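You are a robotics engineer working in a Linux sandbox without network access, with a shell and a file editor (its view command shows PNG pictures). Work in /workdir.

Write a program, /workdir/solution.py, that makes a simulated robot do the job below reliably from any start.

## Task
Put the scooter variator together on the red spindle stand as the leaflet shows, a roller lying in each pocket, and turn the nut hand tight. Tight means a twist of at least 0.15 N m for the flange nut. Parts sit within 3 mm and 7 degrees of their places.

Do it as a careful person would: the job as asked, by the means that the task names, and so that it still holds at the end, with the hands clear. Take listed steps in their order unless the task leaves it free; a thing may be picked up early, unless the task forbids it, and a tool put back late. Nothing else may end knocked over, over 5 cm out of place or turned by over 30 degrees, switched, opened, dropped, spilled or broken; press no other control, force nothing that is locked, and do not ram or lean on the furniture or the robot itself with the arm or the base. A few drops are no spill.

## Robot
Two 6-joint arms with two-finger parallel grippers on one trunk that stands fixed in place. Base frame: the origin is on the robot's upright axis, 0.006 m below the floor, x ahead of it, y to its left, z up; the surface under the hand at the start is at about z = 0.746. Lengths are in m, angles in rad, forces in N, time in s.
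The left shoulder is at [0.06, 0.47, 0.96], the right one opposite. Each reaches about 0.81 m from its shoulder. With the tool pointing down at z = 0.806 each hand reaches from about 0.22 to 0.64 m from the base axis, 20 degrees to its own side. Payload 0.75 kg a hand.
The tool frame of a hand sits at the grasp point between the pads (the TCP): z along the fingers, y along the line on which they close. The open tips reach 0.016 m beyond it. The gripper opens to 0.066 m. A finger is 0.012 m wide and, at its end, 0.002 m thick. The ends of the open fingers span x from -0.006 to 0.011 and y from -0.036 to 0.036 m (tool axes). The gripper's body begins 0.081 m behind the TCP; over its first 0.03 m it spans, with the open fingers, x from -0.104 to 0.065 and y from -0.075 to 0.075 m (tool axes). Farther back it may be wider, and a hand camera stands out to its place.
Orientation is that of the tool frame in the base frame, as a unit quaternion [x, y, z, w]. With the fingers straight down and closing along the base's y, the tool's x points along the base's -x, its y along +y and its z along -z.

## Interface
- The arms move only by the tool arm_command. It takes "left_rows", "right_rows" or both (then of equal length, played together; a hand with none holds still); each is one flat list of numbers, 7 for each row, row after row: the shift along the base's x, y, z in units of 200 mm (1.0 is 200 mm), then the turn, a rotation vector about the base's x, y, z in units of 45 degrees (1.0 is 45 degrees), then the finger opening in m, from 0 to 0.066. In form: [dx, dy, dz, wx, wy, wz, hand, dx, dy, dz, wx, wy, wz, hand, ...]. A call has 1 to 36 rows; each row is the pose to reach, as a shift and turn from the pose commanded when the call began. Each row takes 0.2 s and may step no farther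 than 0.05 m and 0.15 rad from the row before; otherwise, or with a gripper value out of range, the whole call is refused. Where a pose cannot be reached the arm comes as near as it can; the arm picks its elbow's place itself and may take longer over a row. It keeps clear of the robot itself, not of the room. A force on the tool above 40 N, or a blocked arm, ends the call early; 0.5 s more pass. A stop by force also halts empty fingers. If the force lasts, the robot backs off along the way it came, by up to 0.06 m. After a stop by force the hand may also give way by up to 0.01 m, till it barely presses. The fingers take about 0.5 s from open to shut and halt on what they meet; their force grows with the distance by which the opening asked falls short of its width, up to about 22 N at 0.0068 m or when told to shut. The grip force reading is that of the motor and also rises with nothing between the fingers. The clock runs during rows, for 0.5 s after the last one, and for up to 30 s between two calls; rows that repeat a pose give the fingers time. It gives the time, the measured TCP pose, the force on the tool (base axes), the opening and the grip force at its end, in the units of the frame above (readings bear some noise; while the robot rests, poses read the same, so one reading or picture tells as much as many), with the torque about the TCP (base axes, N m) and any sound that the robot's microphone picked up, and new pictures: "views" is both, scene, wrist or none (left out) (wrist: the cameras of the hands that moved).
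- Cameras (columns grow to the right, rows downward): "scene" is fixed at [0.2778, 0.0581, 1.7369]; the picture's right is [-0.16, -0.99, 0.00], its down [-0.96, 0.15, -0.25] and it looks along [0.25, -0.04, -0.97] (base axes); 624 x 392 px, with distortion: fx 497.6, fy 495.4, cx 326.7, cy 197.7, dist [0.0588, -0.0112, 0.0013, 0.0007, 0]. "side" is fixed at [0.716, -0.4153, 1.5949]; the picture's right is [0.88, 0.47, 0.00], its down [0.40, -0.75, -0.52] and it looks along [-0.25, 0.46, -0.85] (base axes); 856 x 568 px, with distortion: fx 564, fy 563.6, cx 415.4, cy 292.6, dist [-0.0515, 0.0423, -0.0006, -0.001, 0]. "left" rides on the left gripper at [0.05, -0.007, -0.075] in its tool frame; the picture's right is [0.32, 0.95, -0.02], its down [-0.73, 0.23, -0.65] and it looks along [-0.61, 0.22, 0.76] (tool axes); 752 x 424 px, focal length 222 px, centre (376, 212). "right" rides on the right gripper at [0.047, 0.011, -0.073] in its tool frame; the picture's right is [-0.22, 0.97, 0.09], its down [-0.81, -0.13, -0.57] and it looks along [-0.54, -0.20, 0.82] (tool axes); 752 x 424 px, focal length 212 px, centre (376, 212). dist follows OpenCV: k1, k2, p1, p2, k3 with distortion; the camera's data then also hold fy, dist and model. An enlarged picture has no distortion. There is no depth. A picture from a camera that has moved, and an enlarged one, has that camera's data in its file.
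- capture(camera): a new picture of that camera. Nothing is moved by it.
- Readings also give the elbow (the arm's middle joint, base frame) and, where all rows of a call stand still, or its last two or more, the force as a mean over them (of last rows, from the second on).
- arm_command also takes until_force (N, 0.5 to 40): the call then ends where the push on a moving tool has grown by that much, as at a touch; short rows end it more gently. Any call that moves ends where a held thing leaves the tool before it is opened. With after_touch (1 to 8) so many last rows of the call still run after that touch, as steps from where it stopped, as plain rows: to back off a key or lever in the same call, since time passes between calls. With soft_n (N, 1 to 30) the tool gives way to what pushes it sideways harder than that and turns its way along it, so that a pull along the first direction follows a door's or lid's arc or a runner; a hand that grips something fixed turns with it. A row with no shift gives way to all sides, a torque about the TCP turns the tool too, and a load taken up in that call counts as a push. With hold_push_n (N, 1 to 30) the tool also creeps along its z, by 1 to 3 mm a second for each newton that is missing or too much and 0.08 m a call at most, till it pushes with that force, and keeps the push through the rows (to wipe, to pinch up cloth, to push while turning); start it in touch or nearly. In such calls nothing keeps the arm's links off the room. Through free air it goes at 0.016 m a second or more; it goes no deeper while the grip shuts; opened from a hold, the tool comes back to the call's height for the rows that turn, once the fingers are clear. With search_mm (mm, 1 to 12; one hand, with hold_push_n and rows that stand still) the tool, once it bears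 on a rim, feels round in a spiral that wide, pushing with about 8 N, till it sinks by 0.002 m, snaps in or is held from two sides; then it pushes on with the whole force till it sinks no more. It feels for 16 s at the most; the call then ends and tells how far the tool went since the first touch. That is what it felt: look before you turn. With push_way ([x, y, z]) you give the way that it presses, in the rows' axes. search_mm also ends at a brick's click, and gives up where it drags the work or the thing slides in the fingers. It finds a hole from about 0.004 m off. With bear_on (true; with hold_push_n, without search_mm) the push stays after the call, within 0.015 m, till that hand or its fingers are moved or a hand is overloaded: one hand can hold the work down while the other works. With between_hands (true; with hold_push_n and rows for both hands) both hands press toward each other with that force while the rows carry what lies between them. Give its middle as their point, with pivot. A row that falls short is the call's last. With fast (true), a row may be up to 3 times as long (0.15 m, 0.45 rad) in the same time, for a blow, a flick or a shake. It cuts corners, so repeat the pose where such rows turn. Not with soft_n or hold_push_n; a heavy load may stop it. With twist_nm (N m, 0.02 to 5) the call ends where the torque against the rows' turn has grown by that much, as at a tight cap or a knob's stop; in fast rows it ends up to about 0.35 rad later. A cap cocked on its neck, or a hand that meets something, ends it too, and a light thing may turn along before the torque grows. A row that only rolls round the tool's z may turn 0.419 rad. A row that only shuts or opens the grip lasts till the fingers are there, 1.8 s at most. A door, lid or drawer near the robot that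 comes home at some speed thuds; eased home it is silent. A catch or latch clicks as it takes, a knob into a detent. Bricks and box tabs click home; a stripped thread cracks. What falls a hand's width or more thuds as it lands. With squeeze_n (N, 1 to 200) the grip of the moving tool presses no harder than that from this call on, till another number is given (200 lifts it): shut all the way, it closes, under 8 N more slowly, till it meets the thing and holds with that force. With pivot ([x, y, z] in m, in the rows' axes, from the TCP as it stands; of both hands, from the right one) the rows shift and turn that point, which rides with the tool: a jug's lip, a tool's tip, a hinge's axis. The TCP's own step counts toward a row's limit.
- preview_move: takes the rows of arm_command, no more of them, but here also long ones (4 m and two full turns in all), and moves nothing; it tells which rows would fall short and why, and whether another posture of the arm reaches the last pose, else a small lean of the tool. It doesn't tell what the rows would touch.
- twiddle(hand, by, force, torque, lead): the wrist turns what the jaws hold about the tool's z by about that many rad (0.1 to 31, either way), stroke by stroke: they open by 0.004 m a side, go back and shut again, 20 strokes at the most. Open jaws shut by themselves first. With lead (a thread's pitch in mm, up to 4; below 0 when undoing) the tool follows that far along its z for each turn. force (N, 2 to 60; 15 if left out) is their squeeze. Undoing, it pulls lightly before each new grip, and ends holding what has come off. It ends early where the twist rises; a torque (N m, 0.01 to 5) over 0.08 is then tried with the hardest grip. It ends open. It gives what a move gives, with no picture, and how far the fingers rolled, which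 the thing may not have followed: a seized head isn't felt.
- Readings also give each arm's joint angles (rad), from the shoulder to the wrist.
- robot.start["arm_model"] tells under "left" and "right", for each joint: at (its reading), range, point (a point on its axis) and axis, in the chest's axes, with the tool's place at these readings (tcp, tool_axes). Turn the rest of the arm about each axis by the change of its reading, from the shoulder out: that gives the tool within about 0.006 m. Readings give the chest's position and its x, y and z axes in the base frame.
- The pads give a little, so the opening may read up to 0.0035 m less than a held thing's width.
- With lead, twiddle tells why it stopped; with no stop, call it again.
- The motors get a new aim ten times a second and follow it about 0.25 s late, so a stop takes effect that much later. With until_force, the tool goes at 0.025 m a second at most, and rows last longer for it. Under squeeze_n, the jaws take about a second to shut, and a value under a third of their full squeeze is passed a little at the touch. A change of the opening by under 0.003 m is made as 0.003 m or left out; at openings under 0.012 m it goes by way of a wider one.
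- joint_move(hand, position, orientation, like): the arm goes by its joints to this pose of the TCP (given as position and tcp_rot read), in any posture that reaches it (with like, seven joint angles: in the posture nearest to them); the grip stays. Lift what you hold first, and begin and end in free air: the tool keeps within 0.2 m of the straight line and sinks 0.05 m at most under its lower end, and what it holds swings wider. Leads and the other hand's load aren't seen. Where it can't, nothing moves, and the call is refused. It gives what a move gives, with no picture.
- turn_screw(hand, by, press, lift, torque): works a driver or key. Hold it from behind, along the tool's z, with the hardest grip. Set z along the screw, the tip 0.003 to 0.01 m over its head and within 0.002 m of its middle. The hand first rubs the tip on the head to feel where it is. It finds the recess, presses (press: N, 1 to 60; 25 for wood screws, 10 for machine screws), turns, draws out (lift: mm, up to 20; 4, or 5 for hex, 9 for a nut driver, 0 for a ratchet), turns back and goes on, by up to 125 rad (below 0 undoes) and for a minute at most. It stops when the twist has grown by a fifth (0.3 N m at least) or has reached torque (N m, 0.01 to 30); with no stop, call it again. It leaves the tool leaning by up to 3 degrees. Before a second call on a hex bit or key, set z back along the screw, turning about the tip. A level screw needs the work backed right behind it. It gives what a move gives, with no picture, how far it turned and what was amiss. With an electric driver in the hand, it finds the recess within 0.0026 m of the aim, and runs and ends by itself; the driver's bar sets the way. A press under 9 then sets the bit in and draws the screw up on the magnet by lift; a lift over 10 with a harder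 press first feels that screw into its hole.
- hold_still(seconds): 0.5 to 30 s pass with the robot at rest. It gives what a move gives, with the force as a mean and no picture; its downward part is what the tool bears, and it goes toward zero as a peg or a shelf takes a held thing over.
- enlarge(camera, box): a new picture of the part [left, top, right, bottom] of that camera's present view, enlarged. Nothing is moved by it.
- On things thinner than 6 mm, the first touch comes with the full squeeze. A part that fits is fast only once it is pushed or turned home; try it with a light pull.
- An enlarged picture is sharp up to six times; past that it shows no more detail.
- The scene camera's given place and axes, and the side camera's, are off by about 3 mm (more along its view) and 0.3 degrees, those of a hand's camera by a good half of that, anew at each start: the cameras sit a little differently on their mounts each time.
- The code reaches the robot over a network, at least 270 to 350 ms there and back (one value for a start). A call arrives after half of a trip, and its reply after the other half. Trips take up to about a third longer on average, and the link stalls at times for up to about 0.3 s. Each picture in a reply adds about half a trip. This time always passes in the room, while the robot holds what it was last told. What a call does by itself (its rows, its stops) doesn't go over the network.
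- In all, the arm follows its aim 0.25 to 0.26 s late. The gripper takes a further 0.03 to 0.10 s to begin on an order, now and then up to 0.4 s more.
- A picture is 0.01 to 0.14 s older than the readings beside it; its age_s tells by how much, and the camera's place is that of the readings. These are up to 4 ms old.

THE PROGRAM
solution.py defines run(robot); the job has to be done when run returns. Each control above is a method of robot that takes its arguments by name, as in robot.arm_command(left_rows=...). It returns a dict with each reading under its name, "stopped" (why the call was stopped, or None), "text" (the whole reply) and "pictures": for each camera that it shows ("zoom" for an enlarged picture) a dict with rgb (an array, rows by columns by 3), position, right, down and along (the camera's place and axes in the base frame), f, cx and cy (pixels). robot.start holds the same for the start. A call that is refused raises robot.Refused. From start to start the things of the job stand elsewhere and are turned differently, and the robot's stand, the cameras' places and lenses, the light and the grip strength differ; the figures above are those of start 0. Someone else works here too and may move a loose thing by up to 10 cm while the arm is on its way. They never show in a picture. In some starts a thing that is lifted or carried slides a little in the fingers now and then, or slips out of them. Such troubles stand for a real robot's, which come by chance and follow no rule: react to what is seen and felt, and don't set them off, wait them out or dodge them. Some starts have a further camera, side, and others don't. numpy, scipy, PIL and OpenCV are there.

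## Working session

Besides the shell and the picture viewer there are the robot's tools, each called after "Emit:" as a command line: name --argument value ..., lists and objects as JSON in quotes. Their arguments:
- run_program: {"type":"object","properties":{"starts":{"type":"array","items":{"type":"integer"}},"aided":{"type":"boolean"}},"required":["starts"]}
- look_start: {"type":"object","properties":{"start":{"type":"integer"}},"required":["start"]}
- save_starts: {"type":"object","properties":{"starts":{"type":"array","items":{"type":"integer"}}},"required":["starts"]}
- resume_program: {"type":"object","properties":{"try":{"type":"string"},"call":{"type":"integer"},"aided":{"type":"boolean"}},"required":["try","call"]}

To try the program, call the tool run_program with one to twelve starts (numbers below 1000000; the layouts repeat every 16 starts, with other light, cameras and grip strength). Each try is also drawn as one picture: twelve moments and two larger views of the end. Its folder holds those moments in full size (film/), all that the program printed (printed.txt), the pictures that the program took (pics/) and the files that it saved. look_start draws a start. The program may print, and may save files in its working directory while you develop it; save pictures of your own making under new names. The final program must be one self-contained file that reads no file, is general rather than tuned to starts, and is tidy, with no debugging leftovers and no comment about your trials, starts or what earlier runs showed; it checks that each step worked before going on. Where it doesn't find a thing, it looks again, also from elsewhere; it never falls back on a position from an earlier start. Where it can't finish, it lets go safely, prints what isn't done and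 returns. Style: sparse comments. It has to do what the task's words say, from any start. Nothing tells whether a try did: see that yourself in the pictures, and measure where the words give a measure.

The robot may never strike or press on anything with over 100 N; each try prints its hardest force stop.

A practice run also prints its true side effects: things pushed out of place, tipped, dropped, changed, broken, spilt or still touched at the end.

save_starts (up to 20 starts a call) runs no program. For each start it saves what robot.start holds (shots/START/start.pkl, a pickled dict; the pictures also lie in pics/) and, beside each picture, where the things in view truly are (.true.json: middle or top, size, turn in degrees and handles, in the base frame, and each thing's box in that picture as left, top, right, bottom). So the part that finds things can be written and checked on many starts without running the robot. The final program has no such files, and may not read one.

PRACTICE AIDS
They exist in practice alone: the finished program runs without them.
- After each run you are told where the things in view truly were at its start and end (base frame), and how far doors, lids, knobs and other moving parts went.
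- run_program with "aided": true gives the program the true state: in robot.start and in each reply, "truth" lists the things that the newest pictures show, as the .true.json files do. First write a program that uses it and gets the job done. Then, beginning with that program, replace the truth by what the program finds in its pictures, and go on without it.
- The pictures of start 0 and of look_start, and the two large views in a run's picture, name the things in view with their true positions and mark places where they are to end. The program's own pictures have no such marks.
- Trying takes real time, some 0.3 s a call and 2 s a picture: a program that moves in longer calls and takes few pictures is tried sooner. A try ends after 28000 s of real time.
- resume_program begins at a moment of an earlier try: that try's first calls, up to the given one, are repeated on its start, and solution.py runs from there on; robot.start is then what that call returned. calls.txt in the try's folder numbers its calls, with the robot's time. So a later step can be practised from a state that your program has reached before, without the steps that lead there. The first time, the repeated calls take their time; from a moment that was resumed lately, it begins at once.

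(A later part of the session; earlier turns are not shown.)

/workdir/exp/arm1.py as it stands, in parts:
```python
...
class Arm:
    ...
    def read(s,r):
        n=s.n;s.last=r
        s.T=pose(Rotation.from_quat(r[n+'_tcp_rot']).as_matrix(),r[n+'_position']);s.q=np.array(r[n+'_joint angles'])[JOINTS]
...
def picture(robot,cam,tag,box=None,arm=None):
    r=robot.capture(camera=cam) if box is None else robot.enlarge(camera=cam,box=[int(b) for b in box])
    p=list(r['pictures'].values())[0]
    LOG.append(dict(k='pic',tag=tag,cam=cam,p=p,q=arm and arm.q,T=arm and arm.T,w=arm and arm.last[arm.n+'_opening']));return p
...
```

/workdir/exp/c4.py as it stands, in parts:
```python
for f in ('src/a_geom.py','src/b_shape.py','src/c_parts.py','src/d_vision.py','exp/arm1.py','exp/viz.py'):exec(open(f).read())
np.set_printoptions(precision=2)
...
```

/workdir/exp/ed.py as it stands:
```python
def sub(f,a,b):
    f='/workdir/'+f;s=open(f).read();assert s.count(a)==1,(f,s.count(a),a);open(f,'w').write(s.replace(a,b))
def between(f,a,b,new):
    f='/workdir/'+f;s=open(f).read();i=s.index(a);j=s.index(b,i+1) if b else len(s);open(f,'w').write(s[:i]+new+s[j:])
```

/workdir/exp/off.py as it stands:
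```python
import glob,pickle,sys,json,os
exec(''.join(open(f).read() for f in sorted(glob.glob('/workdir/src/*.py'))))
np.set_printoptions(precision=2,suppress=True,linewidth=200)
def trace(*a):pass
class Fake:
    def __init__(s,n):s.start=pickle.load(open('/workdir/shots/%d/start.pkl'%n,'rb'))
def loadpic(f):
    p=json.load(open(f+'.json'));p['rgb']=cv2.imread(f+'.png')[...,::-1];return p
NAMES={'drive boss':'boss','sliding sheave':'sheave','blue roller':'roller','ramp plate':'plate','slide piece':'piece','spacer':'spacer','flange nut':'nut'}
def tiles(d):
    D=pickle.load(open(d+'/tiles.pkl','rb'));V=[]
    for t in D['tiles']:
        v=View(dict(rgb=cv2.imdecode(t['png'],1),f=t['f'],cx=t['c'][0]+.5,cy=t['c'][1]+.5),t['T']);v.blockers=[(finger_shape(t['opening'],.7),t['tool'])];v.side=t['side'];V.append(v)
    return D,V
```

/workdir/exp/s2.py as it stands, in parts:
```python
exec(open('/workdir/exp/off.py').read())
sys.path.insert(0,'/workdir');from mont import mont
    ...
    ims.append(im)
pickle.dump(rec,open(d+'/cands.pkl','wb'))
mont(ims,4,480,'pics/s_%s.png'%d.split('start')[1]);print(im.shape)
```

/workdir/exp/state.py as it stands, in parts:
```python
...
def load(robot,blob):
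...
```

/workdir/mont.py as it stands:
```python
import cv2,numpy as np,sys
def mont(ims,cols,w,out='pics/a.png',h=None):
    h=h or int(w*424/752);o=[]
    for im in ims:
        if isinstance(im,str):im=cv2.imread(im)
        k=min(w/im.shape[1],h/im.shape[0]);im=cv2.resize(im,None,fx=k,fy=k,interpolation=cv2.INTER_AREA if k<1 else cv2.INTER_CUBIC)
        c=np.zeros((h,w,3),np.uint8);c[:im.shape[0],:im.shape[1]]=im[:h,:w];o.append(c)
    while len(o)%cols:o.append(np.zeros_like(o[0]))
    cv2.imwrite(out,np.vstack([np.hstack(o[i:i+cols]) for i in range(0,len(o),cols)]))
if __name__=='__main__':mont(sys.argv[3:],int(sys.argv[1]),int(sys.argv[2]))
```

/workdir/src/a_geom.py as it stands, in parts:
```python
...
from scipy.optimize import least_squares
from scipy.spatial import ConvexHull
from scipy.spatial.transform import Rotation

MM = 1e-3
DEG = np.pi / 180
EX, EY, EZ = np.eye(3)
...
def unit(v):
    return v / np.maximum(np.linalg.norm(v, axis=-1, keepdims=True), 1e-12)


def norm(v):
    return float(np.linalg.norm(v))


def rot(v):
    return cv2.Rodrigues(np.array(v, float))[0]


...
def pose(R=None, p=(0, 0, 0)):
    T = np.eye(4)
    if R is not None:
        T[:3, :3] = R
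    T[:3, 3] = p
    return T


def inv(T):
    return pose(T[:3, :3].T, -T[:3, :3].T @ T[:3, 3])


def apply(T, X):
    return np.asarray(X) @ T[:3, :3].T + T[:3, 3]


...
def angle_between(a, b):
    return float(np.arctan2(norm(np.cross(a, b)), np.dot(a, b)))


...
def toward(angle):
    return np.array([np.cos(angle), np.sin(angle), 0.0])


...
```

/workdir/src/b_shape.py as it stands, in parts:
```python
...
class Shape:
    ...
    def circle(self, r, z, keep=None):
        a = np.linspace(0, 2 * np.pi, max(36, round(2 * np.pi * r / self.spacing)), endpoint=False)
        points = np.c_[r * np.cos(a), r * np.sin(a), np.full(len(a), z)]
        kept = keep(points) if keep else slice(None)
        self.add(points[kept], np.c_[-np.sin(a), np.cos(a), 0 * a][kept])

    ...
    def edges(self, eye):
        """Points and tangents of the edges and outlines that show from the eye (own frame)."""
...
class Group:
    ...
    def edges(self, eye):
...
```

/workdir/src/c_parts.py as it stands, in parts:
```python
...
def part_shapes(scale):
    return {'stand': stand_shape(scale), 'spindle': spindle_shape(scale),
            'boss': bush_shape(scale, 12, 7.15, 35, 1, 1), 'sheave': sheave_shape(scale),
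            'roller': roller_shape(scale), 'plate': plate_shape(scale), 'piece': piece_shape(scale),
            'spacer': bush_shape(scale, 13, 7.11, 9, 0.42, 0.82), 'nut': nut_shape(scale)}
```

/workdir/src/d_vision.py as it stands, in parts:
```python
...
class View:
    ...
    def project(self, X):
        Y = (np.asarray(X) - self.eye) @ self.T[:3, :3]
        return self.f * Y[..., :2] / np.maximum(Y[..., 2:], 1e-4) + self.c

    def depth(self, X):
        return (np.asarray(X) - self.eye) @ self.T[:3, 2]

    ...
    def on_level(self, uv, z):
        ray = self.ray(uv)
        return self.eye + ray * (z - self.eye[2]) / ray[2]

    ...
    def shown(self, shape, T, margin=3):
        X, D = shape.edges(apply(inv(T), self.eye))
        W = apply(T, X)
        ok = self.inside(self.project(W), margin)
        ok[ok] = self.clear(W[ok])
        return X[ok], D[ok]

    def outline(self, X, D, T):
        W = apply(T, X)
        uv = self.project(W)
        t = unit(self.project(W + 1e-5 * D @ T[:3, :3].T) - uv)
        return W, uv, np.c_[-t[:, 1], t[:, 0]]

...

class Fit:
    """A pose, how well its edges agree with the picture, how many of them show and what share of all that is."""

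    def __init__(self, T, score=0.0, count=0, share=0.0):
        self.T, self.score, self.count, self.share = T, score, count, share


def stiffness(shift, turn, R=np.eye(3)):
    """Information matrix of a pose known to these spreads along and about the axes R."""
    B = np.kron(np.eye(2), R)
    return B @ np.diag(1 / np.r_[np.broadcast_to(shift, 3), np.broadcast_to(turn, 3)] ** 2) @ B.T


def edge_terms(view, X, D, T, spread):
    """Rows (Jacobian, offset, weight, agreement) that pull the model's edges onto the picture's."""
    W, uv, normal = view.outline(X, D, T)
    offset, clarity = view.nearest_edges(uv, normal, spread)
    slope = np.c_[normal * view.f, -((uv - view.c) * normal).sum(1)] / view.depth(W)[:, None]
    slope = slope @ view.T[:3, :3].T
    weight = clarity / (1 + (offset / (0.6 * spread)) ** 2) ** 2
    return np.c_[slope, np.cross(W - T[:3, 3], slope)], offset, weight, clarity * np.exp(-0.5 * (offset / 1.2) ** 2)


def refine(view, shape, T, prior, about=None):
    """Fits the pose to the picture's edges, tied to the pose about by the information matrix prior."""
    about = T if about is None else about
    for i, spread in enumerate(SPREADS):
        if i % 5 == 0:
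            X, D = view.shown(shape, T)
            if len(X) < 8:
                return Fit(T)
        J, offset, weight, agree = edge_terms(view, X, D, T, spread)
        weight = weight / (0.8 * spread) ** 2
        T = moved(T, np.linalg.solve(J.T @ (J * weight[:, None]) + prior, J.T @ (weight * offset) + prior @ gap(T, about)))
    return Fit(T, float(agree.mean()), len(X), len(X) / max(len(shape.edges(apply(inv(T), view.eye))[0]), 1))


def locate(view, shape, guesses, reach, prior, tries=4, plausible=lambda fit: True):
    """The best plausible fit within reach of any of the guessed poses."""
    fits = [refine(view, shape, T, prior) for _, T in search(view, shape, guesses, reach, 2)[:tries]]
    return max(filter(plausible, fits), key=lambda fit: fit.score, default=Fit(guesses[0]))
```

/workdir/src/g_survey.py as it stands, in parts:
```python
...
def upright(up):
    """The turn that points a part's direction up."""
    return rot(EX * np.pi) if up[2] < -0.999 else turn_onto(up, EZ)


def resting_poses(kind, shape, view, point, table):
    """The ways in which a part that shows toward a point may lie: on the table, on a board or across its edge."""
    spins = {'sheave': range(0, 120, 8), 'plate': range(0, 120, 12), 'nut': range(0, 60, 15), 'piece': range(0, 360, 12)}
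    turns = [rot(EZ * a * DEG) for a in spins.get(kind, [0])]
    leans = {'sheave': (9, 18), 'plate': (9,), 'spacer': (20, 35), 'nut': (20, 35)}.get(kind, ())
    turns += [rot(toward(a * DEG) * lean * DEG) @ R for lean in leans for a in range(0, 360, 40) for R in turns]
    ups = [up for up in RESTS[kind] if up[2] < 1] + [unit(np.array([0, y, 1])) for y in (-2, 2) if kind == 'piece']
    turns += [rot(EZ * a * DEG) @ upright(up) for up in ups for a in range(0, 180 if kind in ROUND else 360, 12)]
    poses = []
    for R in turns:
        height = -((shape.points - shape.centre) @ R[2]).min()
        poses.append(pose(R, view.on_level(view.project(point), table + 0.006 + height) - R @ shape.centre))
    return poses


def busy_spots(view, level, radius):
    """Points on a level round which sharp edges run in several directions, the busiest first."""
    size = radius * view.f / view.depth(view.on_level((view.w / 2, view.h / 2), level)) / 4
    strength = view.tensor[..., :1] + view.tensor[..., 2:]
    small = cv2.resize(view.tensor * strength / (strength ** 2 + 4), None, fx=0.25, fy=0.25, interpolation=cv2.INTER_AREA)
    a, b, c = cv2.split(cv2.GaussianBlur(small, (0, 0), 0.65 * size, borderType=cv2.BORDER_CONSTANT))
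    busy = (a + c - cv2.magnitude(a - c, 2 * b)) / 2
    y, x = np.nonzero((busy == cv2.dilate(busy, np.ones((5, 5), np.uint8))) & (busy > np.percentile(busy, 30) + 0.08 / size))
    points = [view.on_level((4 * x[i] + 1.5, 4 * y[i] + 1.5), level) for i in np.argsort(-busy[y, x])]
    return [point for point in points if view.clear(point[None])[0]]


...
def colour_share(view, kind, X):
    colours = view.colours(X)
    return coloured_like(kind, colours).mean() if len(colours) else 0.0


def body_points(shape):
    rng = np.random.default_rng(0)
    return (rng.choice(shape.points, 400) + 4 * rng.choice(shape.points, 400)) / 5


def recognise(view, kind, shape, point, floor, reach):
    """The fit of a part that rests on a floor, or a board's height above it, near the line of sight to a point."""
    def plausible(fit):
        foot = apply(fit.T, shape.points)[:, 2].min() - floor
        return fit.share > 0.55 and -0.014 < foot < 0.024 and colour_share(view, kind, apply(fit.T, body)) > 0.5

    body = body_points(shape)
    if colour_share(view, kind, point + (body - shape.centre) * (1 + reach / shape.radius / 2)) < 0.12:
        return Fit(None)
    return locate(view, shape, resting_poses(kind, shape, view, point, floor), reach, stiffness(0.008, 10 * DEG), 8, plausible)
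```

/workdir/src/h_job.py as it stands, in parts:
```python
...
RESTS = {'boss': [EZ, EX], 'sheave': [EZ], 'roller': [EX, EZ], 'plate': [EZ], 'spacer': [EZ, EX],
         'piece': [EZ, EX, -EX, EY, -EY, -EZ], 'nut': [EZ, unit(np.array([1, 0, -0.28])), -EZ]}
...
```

View /workdir/pics/s_6.png

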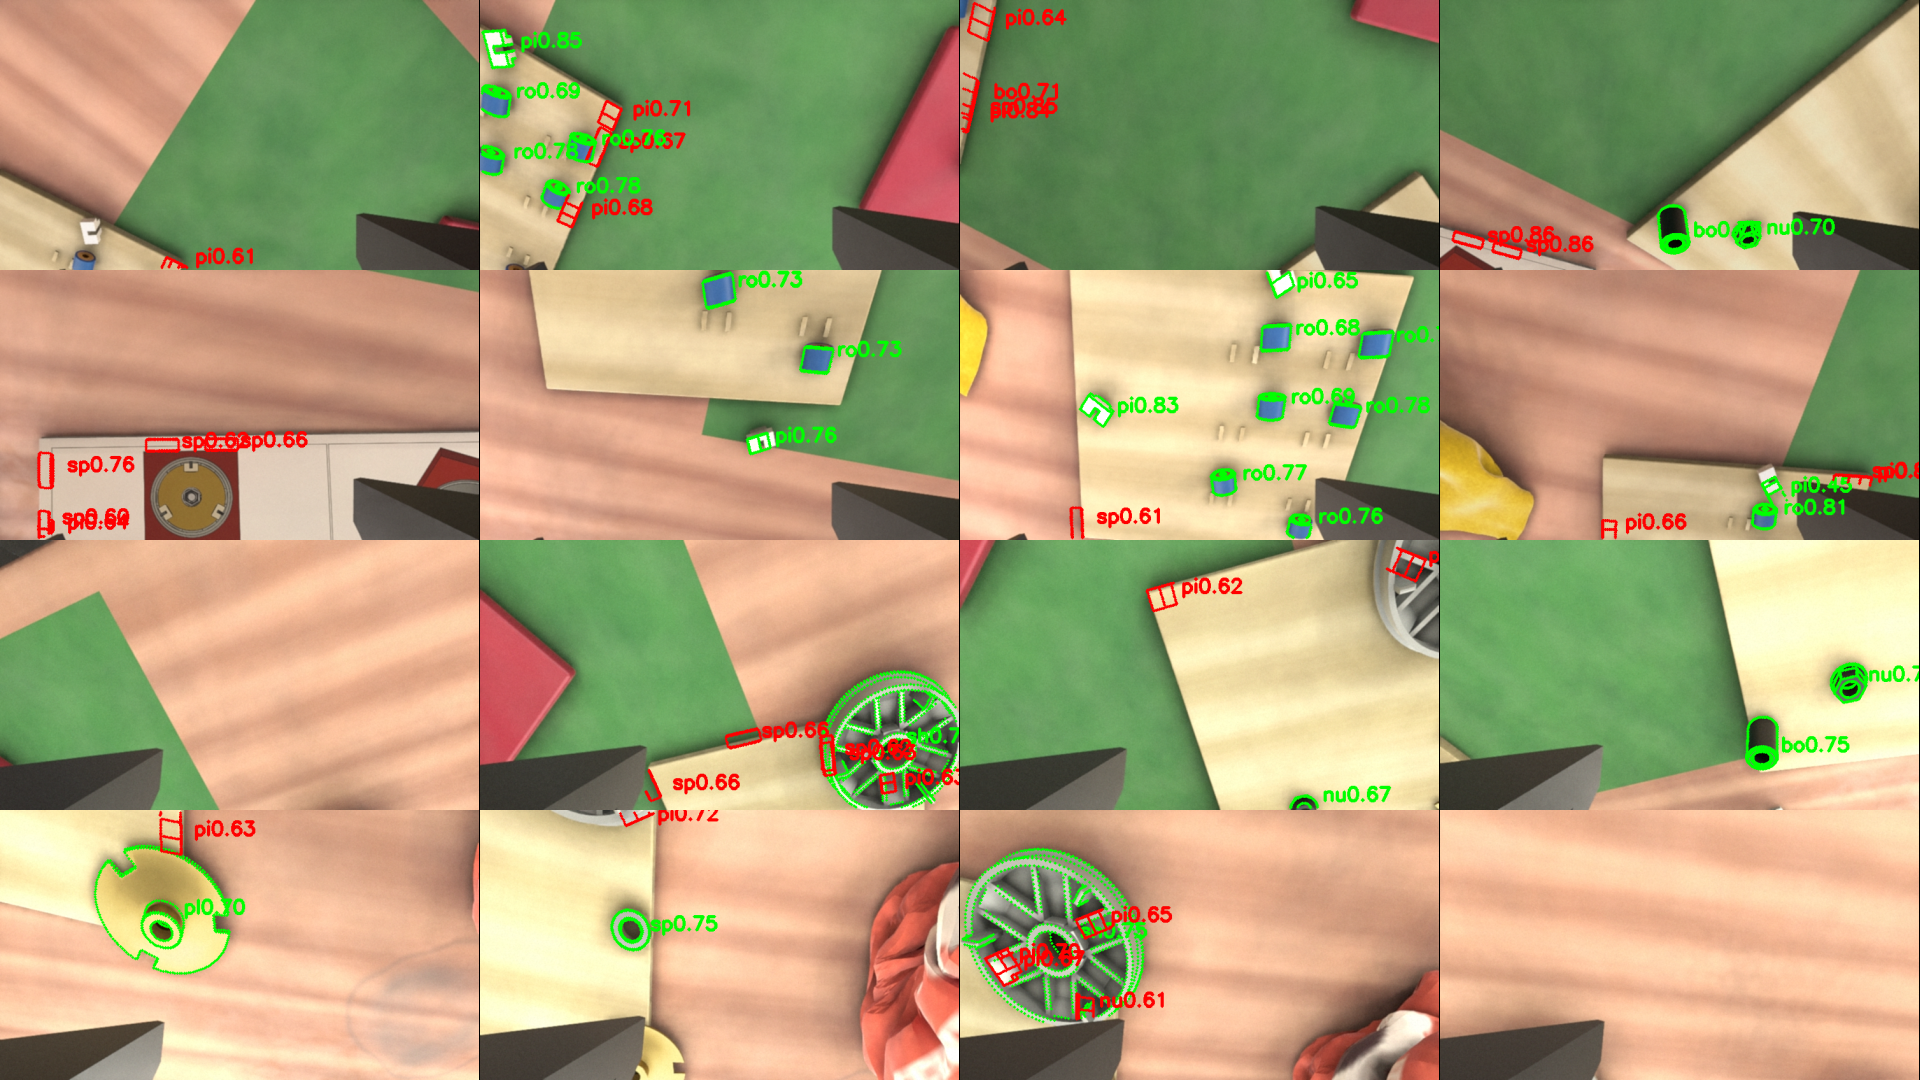

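```bash
cd /workdir && export OMP_NUM_THREADS=1 OPENBLAS_NUM_THREADS=1 && sleep 30; ls runs/014_start*/cands.pkl; cat > exp/s3.py <<'E'
exec(open('/workdir/exp/off.py').read())
sys.path.insert(0,'/workdir');from mont import mont
def closure(view,shape,T):
    X,D=view.shown(shape,T)
    _,uv,normal=view.outline(X,D,T)
    agree=edge_terms(view,X,D,T,1.5)[3]
    out=[]
    for a in np.arange(0,360,30)*DEG:
        d=toward(a)[:2];h=uv@d;h=(h-h.min())/np.ptp(h)
        w=(normal@d)**4*h**2
        out.append(w@agree/w.sum())
    return min(out)
rows=[]
for d in sorted(glob.glob('runs/014_start*')):
    if not os.path.exists(d+'/cands.pkl'):continue
    D,V=tiles(d);S=part_shapes(D['scale']);tb=D['table']
    truth=[(NAMES[t['name']],np.array(t['centre'])) for t in D['truth'] if t['name'] in NAMES]
    for i,k,T,sc,sh,ok in pickle.load(open(d+'/cands.pkl','rb')):
        c=apply(T,S[k].centre);v=V[i]
        big=k not in('sheave','plate') and any(t[0] in('sheave','plate') and norm((t[1]-c)[:2])<.06 for t in truth)
        if big and not ok:continue
        rows.append((k,ok,sc,sh,closure(v,S[k],T),apply(T,S[k].points)[:,2].min()-tb,v,T,S[k]))
ims=[]
for k in NAMES.values():
    for ok in(True,False):
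        R=[r for r in rows if r[0]==k and r[1]==ok and r[3]>.8]
        R.sort(key=lambda r:r[4]*(1 if ok else -1))
        print(k,ok,len(R),[('%.2f/%.2f'%(r[2],r[4])) for r in R[:10]],'median %.2f'%np.median([r[4] for r in R] or [0]))
        if k in('piece','spacer','nut','boss'):
            for r in R[:8]:
                v=r[6];u=np.rint(v.project(apply(r[7],r[8].centre))).astype(int)
                im=v.rgb[...,::-1].copy()
                for q in v.project(apply(r[7],v.shown(r[8],r[7])[0]))[::2]:cv2.circle(im,tuple(np.rint(q).astype(int).tolist()),0,(0,255,0) if ok else (0,0,255),-1)
                im=cv2.copyMakeBorder(im,50,50,50,50,0)[u[1]:u[1]+100,u[0]:u[0]+100];im=cv2.resize(im,None,fx=1.7,fy=1.7)
                cv2.putText(im,'%s %.2f %.2f'%(k[:2],r[2],r[4]),(2,14),0,.5,(0,0,0),2);ims.append(im)
            ims+=[np.zeros((9,9,3),np.uint8)]*(8-len(R[:8]))
mont(ims,8,170,h=170)
E
python3 exp/s3.py
```

```text
runs/014_start15/cands.pkl
runs/014_start2/cands.pkl
runs/014_start4/cands.pkl
runs/014_start6/cands.pkl
boss True 15 ['0.51/0.00', '0.72/0.51', '0.75/0.55', '0.73/0.55', '0.75/0.56', '0.73/0.57', '0.84/0.65', '0.84/0.65', '0.79/0.65', '0.75/0.67'] median 0.65
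boss False 4 ['0.47/0.35', '0.50/0.30', '0.64/0.05', '0.53/0.00'] median 0.18
sheave True 4 ['0.75/0.66', '0.75/0.71', '0.86/0.83', '0.87/0.85'] median 0.77
sheave False 0 [] median 0.00
roller True 64 ['0.57/0.10', '0.49/0.21', '0.66/0.49', '0.68/0.53', '0.66/0.56', '0.69/0.60', '0.76/0.60', '0.68/0.61', '0.67/0.61', '0.68/0.61'] median 0.65
roller False 0 [] median 0.00
plate True 4 ['0.70/0.60', '0.80/0.71', '0.77/0.75', '0.80/0.78'] median 0.73
plate False 0 [] median 0.00
piece True 22 ['0.59/0.06', '0.65/0.08', '0.77/0.10', '0.76/0.10', '0.76/0.11', '0.78/0.12', '0.77/0.12', '0.78/0.13', '0.76/0.14', '0.45/0.26'] median 0.29
piece False 150 ['0.68/0.42', '0.74/0.42', '0.60/0.37', '0.58/0.31', '0.59/0.29', '0.56/0.25', '0.50/0.18', '0.77/0.16', '0.56/0.15', '0.48/0.11'] median 0.01
spacer True 10 ['0.77/0.59', '0.77/0.60', '0.77/0.60', '0.76/0.65', '0.75/0.65', '0.75/0.67', '0.76/0.67', '0.78/0.67', '0.75/0.68', '0.80/0.70'] median 0.66
spacer False 146 ['0.67/0.58', '0.56/0.40', '0.57/0.35', '0.49/0.32', '0.51/0.26', '0.56/0.21', '0.50/0.14', '0.59/0.13', '0.53/0.13', '0.52/0.11'] median 0.00
nut True 9 ['0.74/0.60', '0.70/0.60', '0.74/0.60', '0.70/0.61', '0.73/0.61', '0.70/0.61', '0.72/0.63', '0.77/0.69', '0.85/0.80'] median 0.61
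nut False 40 ['0.62/0.56', '0.57/0.53', '0.60/0.43', '0.59/0.36', '0.57/0.36', '0.47/0.30', '0.56/0.28', '0.51/0.27', '0.51/0.26', '0.59/0.22'] median 0.02
```

View /workdir/pics/a.png

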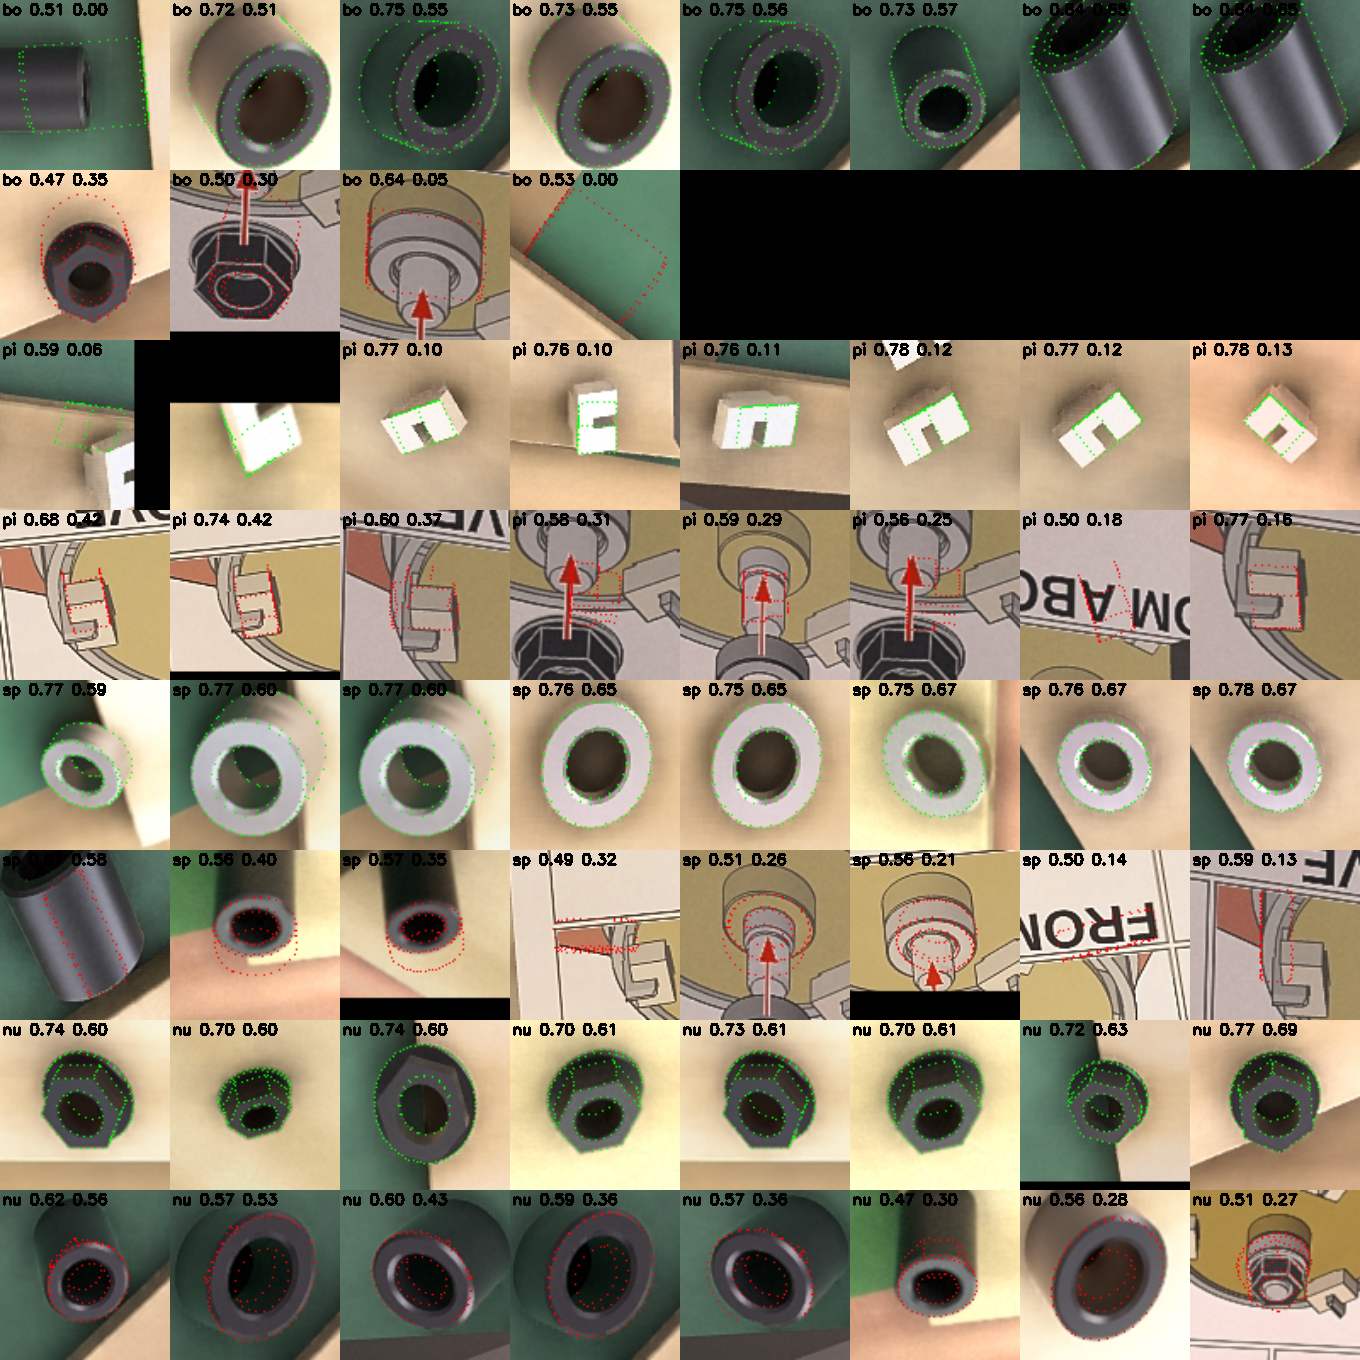

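```bash
cd /workdir && export OMP_NUM_THREADS=1 OPENBLAS_NUM_THREADS=1 && cp -r src /tmp/src_before18 && python3 - <<'E'
exec(open('exp/ed.py').read())
between('src/d_vision.py','class Fit:','def stiffness','''class Fit:
    """A pose and how well its edges agree with the picture."""

    def __init__(self, T):
        self.T = T
        self.count, self.share = 0, 0.0   # edge points that show, and their share of all
        self.score = self.closure = 0.0   # mean agreement, overall and on the outline's weakest side
        self.support = -np.inf            # pixels of edge that agree, less those that do not

    def judge(self, view, X, D):
        _, uv, normal = view.outline(X, D, self.T)
        agree = edge_terms(view, X, D, self.T, 1.5)[3]
        blur = MM * view.f / max(view.depth(self.T[:3, 3]), 0.02)
        length = 2.5 * blur / np.exp(-0.5 * cdist(uv, uv, 'sqeuclidean') / blur ** 2).sum(1)
        sides = np.array([toward(a * DEG)[:2] for a in range(0, 360, 30)]).T
        out = uv @ sides
        weight = length[:, None] * (normal @ sides) ** 4 * (out - out.min(0)) ** 2 + 1e-9
        self.count, self.score = len(X), float(length @ agree / length.sum())
        self.closure, self.support = float((agree @ weight / weight.sum(0)).min()), float(length @ (agree - 0.3))


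''')
sub('src/d_vision.py','''        J, offset, weight, agree = edge_terms(view, X, D, T, spread)''','''        J, offset, weight, _ = edge_terms(view, X, D, T, spread)''')
sub('src/d_vision.py','''    return Fit(T, float(agree.mean()), len(X), len(X) / max(len(shape.edges(apply(inv(T), view.eye))[0]), 1))
''','''    fit = Fit(T)
    fit.judge(view, X, D)
    fit.share = len(X) / max(len(shape.edges(apply(inv(T), view.eye))[0]), 1)
    return fit
''')
sub('src/d_vision.py','key=lambda fit: fit.score, default','key=lambda fit: fit.support, default')
sub('src/a_geom.py','from scipy.spatial import ConvexHull\n','from scipy.spatial import ConvexHull\nfrom scipy.spatial.distance import cdist\n')
between('src/g_survey.py','def resting_poses','def busy_spots','''def resting_turns(kind):
    """The ways in which a part may be turned: lying flat, and leaning across an edge."""
    spins = {'sheave': range(0, 120, 8), 'plate': range(0, 120, 12), 'nut': range(0, 60, 15), 'piece': range(0, 360, 15)}
    flat = [rot(EZ * a * DEG) for a in spins.get(kind, [0])]
    leans = {'sheave': (9, 18), 'plate': (9, 20), 'spacer': (20, 35), 'nut': (20, 35), 'piece': (25,),
             'boss': (20, 70), 'roller': (65,)}[kind]
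    leaning = [rot(toward(a * DEG) * lean * DEG) @ R for lean in leans
               for a in range(0, 360, 15 if kind in ROUND else 45) for R in flat]
    ups = [up for up in RESTS[kind] if up[2] < 1] + [unit(np.array([0, y, 1])) for y in (-2, 2) if kind == 'piece']
    flat += [rot(EZ * a * DEG) @ upright(up) for up in ups for a in range(0, 180 if kind in ROUND else 360, 12)]
    return flat, leaning


''')
between('src/g_survey.py','def recognise',None,'''def recognise(view, kind, shape, point, floor, reach):
    """The fit of a part that rests on a floor, or a board's height above it, near the line of sight to a point."""
    def resting(R):
        height = -((shape.points - shape.centre) @ R[2]).min()
        return pose(R, view.on_level(view.project(point), floor + 0.006 + height) - R @ shape.centre)

    def plausible(fit):
        foot = apply(fit.T, shape.points)[:, 2].min() - floor
        return fit.share > 0.6 and -0.014 < foot < 0.024 and colour_share(view, kind, apply(fit.T, body)) > 0.5

    body = body_points(shape)
    if colour_share(view, kind, point + (body - shape.centre) * (1 + reach / shape.radius / 2)) < 0.1:
        return Fit(None)
    flat, leaning = (locate(view, shape, list(map(resting, turns)), reach, stiffness(0.006, [give, give, 10 * DEG]), 6, plausible)
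                     for turns, give in zip(resting_turns(kind), (0.3 * DEG, 8 * DEG)))
    return leaning if leaning.support > 1.12 * flat.support else flat
''')
E
cat > exp/s4.py <<'E'
exec(open('/workdir/exp/off.py').read())
sys.path.insert(0,'/workdir');from mont import mont
import time
rows=[]
for d in sys.argv[2:]:
    D,V=tiles(d);S=part_shapes(D['scale']);tb=D['table']
    truth=[(NAMES[t['name']],np.array(t['centre']),t) for t in D['truth'] if t['name'] in NAMES]
    seen=[]
    for i,k,T,sc,sh,ok in pickle.load(open(d+'/cands.pkl','rb')):
        c=apply(T,S[k].centre);v=V[i]
        big=k not in('sheave','plate') and any(t[0] in('sheave','plate') and norm((t[1]-c)[:2])<.06 for t in truth)
        if big and not ok or any(s[:2]==(i,k) and norm(s[2]-c)<.012 for s in seen):continue
        seen.append((i,k,c));t0=time.process_time()
        f=recognise(v,k,S[k],c,tb,min(S[k].radius,.03))
        if not f.score:continue
        c=apply(f.T,S[k].centre);ok=any(t[0]==k and norm((t[1]-c)[:2])<.02 for t in truth)
        u=np.clip(np.rint(v.project(c)).astype(int),0,[751,423]);im=cv2.resize(v.rgb[...,::-1],None,fx=2,fy=2)
        for q in v.project(apply(f.T,v.shown(S[k],f.T)[0])):cv2.circle(im,tuple(np.rint(2*q+.5).astype(int).tolist()),0,(0,160,0) if ok else (0,0,255),-1)
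        im=cv2.copyMakeBorder(im,75,75,75,75,0)[2*u[1]:2*u[1]+150,2*u[0]:2*u[0]+150].copy()
        cv2.putText(im,'%s %.2f %.2f %d'%(k[:2],f.score,f.closure,angle_between(f.T[:3,2],EZ)/DEG),(2,14),0,.45,(255,0,0),2)
        rows.append((k,ok,f.score,f.share,f.closure,f.support,apply(f.T,S[k].points)[:,2].min()-tb,time.process_time()-t0,im))
pickle.dump(rows,open(sys.argv[1],'wb'))
E
cat > exp/s5.py <<'E'
exec(open('/workdir/exp/off.py').read())
sys.path.insert(0,'/workdir');from mont import mont
rows=sum((pickle.load(open('/tmp/r%d.pkl'%i,'rb')) for i in(1,2)),[]);ims=[]
for k in NAMES.values():
    for ok in(True,False):
        R=[r for r in rows if r[0]==k and r[1]==ok and r[3]>.8]
        R.sort(key=lambda r:r[4]*(1 if ok else -1))
        if R:print(k,ok,len(R),' '.join('%.2f/%.2f'%(r[2],r[4]) for r in R[:8]),'foot',np.percentile([r[6]*1e3 for r in R],[0,100]),'t %.2f'%np.mean([r[7] for r in R]))
        if k=='piece':ims+=[r[8] for r in R[:20 if ok else 7]]
mont(ims,9,150,h=150)
E
python3 exp/s4.py /tmp/r1.pkl runs/014_start{2,4} & python3 exp/s4.py /tmp/r2.pkl runs/014_start{6,15}; wait; python3 exp/s5.py
```

```text
boss True 9 0.41/0.17 0.75/0.50 0.72/0.57 0.81/0.62 0.78/0.64 0.74/0.64 0.79/0.65 0.75/0.69 foot [0.09 8.23] t 0.42
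boss False 5 0.41/0.32 0.52/0.31 0.27/0.01 0.38/0.00 0.24/0.00 foot [-2.73 21.66] t 0.36
sheave True 4 0.76/0.68 0.77/0.72 0.88/0.83 0.87/0.84 foot [0.23 9.62] t 2.98
roller True 49 0.71/0.39 0.67/0.42 0.73/0.51 0.63/0.52 0.65/0.52 0.74/0.54 0.72/0.55 0.75/0.56 foot [ 2.94 12.  ] t 0.34
plate True 4 0.71/0.59 0.82/0.72 0.78/0.74 0.81/0.78 foot [ 4.55 10.7 ] t 0.84
piece True 20 0.35/0.04 0.72/0.26 0.66/0.41 0.75/0.50 0.69/0.51 0.73/0.52 0.78/0.53 0.79/0.55 foot [ 3.49 15.99] t 1.08
piece False 151 0.52/0.43 0.69/0.40 0.68/0.37 0.63/0.35 0.59/0.34 0.52/0.27 0.52/0.26 0.49/0.22 foot [-13.04  20.12] t 1.10
spacer True 6 0.71/0.54 0.66/0.56 0.70/0.59 0.76/0.60 0.76/0.61 0.79/0.65 foot [ 0.03 10.81] t 0.40
spacer False 153 0.55/0.41 0.59/0.39 0.47/0.33 0.54/0.32 0.54/0.29 0.34/0.24 0.36/0.24 0.36/0.22 foot [-13.46  21.14] t 0.37
nut True 6 0.72/0.58 0.73/0.61 0.76/0.65 0.80/0.68 0.80/0.75 0.85/0.82 foot [-0.12  9.21] t 0.66
nut False 36 0.56/0.46 0.56/0.42 0.54/0.36 0.53/0.36 0.53/0.31 0.53/0.30 0.46/0.28 0.51/0.24 foot [-11.61  15.68] t 0.61
```

View /workdir/pics/a.png

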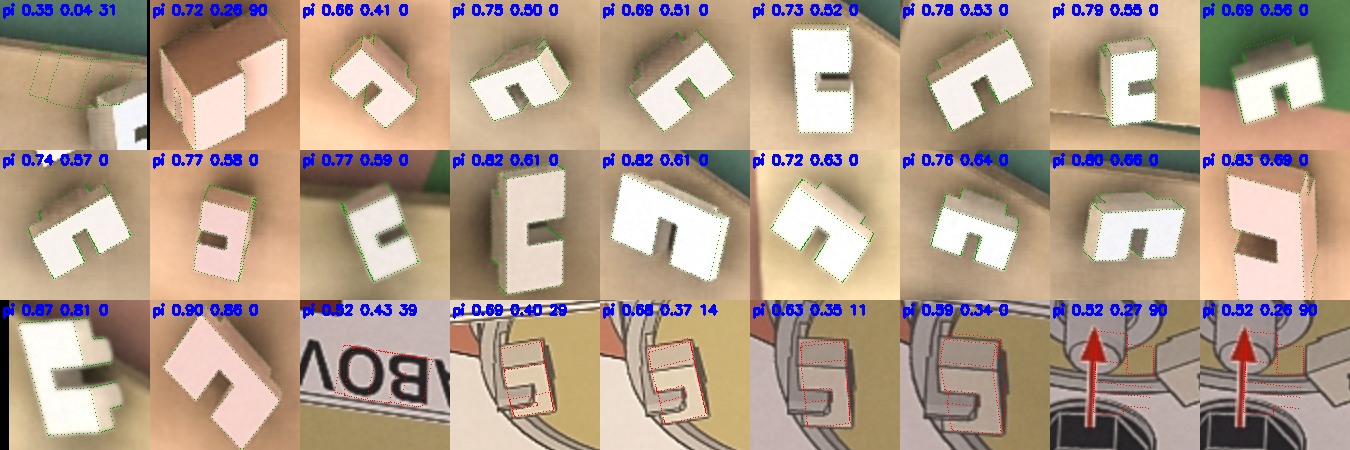

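```bash
cd /workdir && grep -n -B2 "RESULT\|=====" runs/015_start4/trace.txt | grep -v "^--" | cut -c1-150 | tail -48; ls runs/015_start4 | head -5
```

```text
1:194 ===== roller
17-220 before release [ 0.   0.   4.8  0.  -1.9 -1.7]
18-225   locate group 0.83 965 [317.3  -4.1 743.5] d [0.3 0.4 0.1] [-0.1 -0.4  6.3] 0.2s
19:225 ===== roller
36-251 before release [-0.  -0.4  2.5 -3.9 -1.1  6.3]
37-256   locate group 0.84 969 [316.4  -4.  743.3] d [-0.7  0.3 -0.2] [ 0.   0.  -5.6] 0.2s
38:256 ===== roller
55-278 before release [0.3 0.5 4.  1.6 1.5 0.9]
56-283   locate group 0.83 969 [317.   -3.8 743.7] d [0.7 0.3 0. ] [ 0.1 -0.3 -6.6] 0.2s
57:283 ===== roller
73-305 before release [-0.1 -0.7  3.6  5.4  4.2  4.3]
74-310   locate group 0.82 972 [316.3  -3.3 743.5] d [-0.4  1.   0.2] [0.3 0.  7.5] 0.2s
75:310 ===== roller
92-334 before release [ 0.2 -0.5  1.9 -8.4  4.7  3.3]
93-339   locate group 0.82 973 [315.9  -4.7 743.7] d [-0.4 -1.4  0.2] [-0.3  0.4 -9.8] 0.2s
94:339 ===== roller
111-365   locate group 0.83 976 [316.7  -4.4 743.6] d [ 0.6  0.3 -0.1] [-0.2 -0.1  1.9] 0.2s
112-368   locate group 0.82 1032 [317.   -4.5 743.6] d [ 0.2 -0.1 -0. ] [-0.1 -0.1 -0.1] 0.2s
113:368 ===== plate
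165-437   locate group 0.81 558 [316.9  -4.6 743.6] d [-0.1 -0.1  0. ] [-0.1 -0.  -0. ] 0.1s
166-438   locate plate 0.84 331 [316.7  -4.4 797.5] d [ -0.2   0.1 -21.1] [ 0.1 -0.1  0.4] 0.1s
167:438 RESULT plate 0.8413 [-0.2  0.1 -2.3] [ 0.1 -0.1  0.4]
168-441   locate group 0.73 914 [316.8  -4.6 743.3] d [-0.1 -0.  -0.2] [-0.3 -0.1  0.1] 0.1s
169:441 ===== piece
188-473   locate group 0.72 852 [315.7  -4.3 743.5] d [-1.2  0.2  0.2] [-0.   0.5  1.6] 0.1s
189-474   locate piece 0.86 116 [303.7  30.6 792.9] d [ 0.3 -0.9 -9.2] [-0.   0.1  0.4] 0.1s
190:474 RESULT piece 0.8621 [ 0.3 -0.9 -1.7] [-0.   0.1  0.4]
191:474 ===== piece
211-505   locate group 0.63 976 [315.8  -4.2 743.4] d [-0.3  0.5 -0.4] [-0.   0.4  0.4] 0.2s
212-506   locate piece 0.96 98 [291.3 -31.7 793.6] d [ 0.3  1.2 -8.3] [ 2.4  2.5 -0.6] 0.1s
213:506 RESULT piece 0.9624 [ 0.3  1.2 -0.8] [ 2.4  2.5 -0.6]
214:506 ===== piece
236-541   locate group 0.64 1013 [316.7  -4.5 743.2] d [0.6 0.3 0.7] [-0.1 -0.   0.8] 0.2s
237-542   locate piece 0.86 117 [353.1 -11.4 792.7] d [-0.8  0.1 -9.1] [-0.2  0.  -0.4] 0.1s
238:542 RESULT piece 0.8561 [-0.8  0.1 -1.6] [-0.2  0.  -0.4]
239-545   locate group 0.60 1208 [316.8  -4.1 741.2] d [ 0.   0.4 -2. ] [ 0.2 -0.1 -0. ] 0.2s
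240:545 ===== spacer
260-573   locate group 0.60 1098 [316.7  -4.3 741.2] d [-0.2 -0.2 -0.3] [ 0.1 -0.   0.1] 0.2s
261-574   locate spacer 0.81 218 [316.5  -4.1 812.6] d [-0.2  0.2 -3.6] [0.6 0.6 1. ] 0.1s
262:574 RESULT spacer 0.8113 [-0.2  0.2  0.2] [0.6 0.6 1. ]
263:574 ===== nut
calls.txt
film
film.png
o0197_001.jpg
o0200_002.jpg
```

```bash
cd /workdir && R=runs/015_start4 && python3 mont.py 2 700 $R/o0283* $R/o0368* $R/o0541* $R/o0573*; sed -n 113,168p $R/trace.txt | cut -c1-130
```

```text
368 ===== plate
371   locate plate 0.86 435 [697.2 213.4 754.5] d [ 1.6 -1.1 -1.4] [ 4.7  1.6 -0.5] 0.5s
371 grasp plate 0.7878 30.36 [0.4 1.1 0.7 0.  0.8 0.2] (np.float64(0.02438008305824272), True) 0
374   locate plate 0.86 403 [697.1 213.6 754.7] d [-0.   0.2  0.2] [ 0.  0. -0.] 0.1s
374 grasp plate 0.7869 30.36 [0.4 1.1 0.7 0.  0.8 0.2] (np.float64(0.02438008305824272), True) 0
378 shut 23.2 24.38 33.3
380   locate plate 0.82 323 [689.8 216.9 771.4] d [ 0.2  0.4 -0. ] [-0.  -0.1  0. ] 0.2s
380 hold change [-0.1  0.4  0. ] [-0.  -0.1  0. ]
385   locate plate 0.80 324 [315.6  -3.1 850.5] d [-0.  0. -0.] [0.  0.  0.1] 0.1s
385 hold change [0. 0. 0.] [-0.  0. -0.]
389 entry 36 [-0.   0.3  0.6 -5.2 -2.3  0.1] [1.1, -3.1, -2.0]
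390 press 7.561 [ 0.3 -0.3  7.3 -3.3 -0.6  2.6] [-0.7, 3.0, 2.0] 0.0232
391 press 0 [ 1.5 -1.   6.2 -6.8 -8.8 -6.2] [-2.3, 3.1, 11.6] 0.0232
392 press 0.1534 [ 0.7  0.7 -0.6  2.5  2.6  0.3] [-1.0, 0.4, 2.5] 0.0232
393 entry 20 [-0.4 -0.5 -0.1  1.7 -1.6  0.1] [1.4, -3.8, -1.5]
394 press 13.51 [-0.1  0.1 15.7  1.2 -1.3  2.1] [-1.3, 1.9, 5.1] 0.0232
395 press 7.705 [ 0.4  0.5  9.8  1.3 -1.2  2.3] [-2.9, 3.2, 7.5] 0.0232
396 press 1.805 [ 0.5  0.4  9.5  0.9 -6.7  7. ] [-6.9, 11.1, 16.3] 0.0232
397 press 3.459 [ 0.4  0.4  9.3  3.3 -7.3  5.6] [-6.6, 12.1, 13.7] 0.0232
398 press 0.2546 [ 0.5  0.3  9.1  1.1 -8.7  5.2] [-7.1, 10.7, 16.5] 0.0232
400   locate plate 0.83 312 [315.7  -4.1 824. ] d [-1.3  0.6  0.5] [ 2.3  4.9 -1. ] 0.1s
400 hold change [ 1.  -0.1 -1.2] [0.7 5.4 0.6]
404 entry 20 [-0.1  0.4 -0.5 13.5  8.6  6.3] [0.1, -1.6, -2.0]
405 press 13.08 [ 0.  -0.4 15.1  2.2 -0.   2.9] [-3.6, 5.0, 8.3] 0.0232
406 press 7.125 [ 0.1 -0.5 15.  -0.2 -5.8  0.5] [-7.9, 9.0, 14.9] 0.0232
407 press 8.992 [  0.   -0.5  15.   -0.4 -10.2  -1.5] [-5.9, 8.6, 13.1] 0.0232
408 press 5.967 [  0.1  -0.4  14.8  -6.9 -16.8   1.2] [-8.2, 12.4, 16.8] 0.0232
410   locate plate 0.82 313 [316.   -4.5 824.3] d [-0.4  0.2  0. ] [ 0.9  1.8 -0. ] 0.1s
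410 hold change [ 0.3  0.  -0.3] [0. 2. 0.]
411 entry 20 [-0.5 -0.5 -1.4 16.1 14.2  9.5] [-0.8, 4.9, 1.7]
412 press 12.17 [ 0.3  0.3 15.   2.2 -9.1 -0.2] [-5.2, 6.4, 13.6] 0.0232
413 press 7.028 [  0.4   0.2  14.9   0.1 -12.3   3.8] [-10.2, 15.4, 17.4] 0.0232
414 press 8.896 [  0.3   0.2  14.8   3.6 -11.3   0.7] [-8.6, 12.6, 14.2] 0.0232
415 press 5.811 [  0.5   0.2  14.8  -1.5 -14.5   1.1] [-10.1, 14.2, 19.9] 0.0232
417   locate plate 0.82 314 [317.   -4.7 823.6] d [-0.2  0.1 -0.1] [ 0.6  0.9 -0.1] 0.1s
417 hold change [ 0.2  0.  -0.1] [-0.   1.1  0.1]
418 entry 20 [ 0.8  0.1 -0.6  5.2 13.9  2.2] [-1.8, 4.2, 2.6]
419 press 12.97 [-0.9 -0.2 15.1  6.3 -2.1 -2.8] [-3.1, 4.1, 7.0] 0.0232
420 press 7.149 [ -0.8  -0.3  15.   -1.5 -12.8  -4.6] [-8.3, 10.4, 16.1] 0.0232
421 press 8.973 [-0.8 -0.4 14.9  3.3 -7.7 -3.3] [-9.8, 18.4, 12.3] 0.0232
422 press 5.91 [ -0.7  -0.3  14.9  -4.7 -12.1  -1.6] [-9.7, 14.1, 16.8] 0.0232
424   locate plate 0.81 314 [316.9  -4.3 824.6] d [-0.2  0.1 -0.1] [ 0.6  1.1 -0.2] 0.1s
424 hold change [ 0.2  0.  -0.1] [0.1 1.2 0.2]
426 entry 20 [-0.7  0.3  0.3 13.8 10.1  3.7] [0.3, 1.5, -3.3]
427 press 13.9 [ 0.6 -0.1 14.6  3.2 -2.4  3.1] [-0.8, 2.6, 5.7] 0.0232
428 press 6.586 [ 0.7 -0.3 14.4  0.8 -8.9  0.4] [-6.5, 9.1, 14.5] 0.0232
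429 press 8.443 [ 0.1  0.  14.2  7.9 -6.9 -5.9] [-5.5, 11.9, 12.1] 0.0232
430 press 5.171 [0.1 0.6 4.1 8.1 3.2 0.4] [-1.9, 3.1, 2.3] 0.0232
431 press 0 [0.2 0.3 0.8 1.8 1.1 5. ] [0.5, 0.1, 2.1] 0.0232
432   locate plate 0.75 247 [316.6  -3.4 800.4] d [-0.1  0.  -0. ] [ 0.   0.2 -0.1] 0.1s
432 hold change [ 0.1 -0.  -0.1] [0.1 0.2 0. ]
432 before release [-0.3  1.1  0.6  3.   4.5  3.2]
437   locate group 0.81 558 [316.9  -4.6 743.6] d [-0.1 -0.1  0. ] [-0.1 -0.  -0. ] 0.1s
438   locate plate 0.84 331 [316.7  -4.4 797.5] d [ -0.2   0.1 -21.1] [ 0.1 -0.1  0.4] 0.1s
438 RESULT plate 0.8413 [-0.2  0.1 -2.3] [ 0.1 -0.1  0.4]
441   locate group 0.73 914 [316.8  -4.6 743.3] d [-0.1 -0.  -0.2] [-0.3 -0.1  0.1] 0.1s
```

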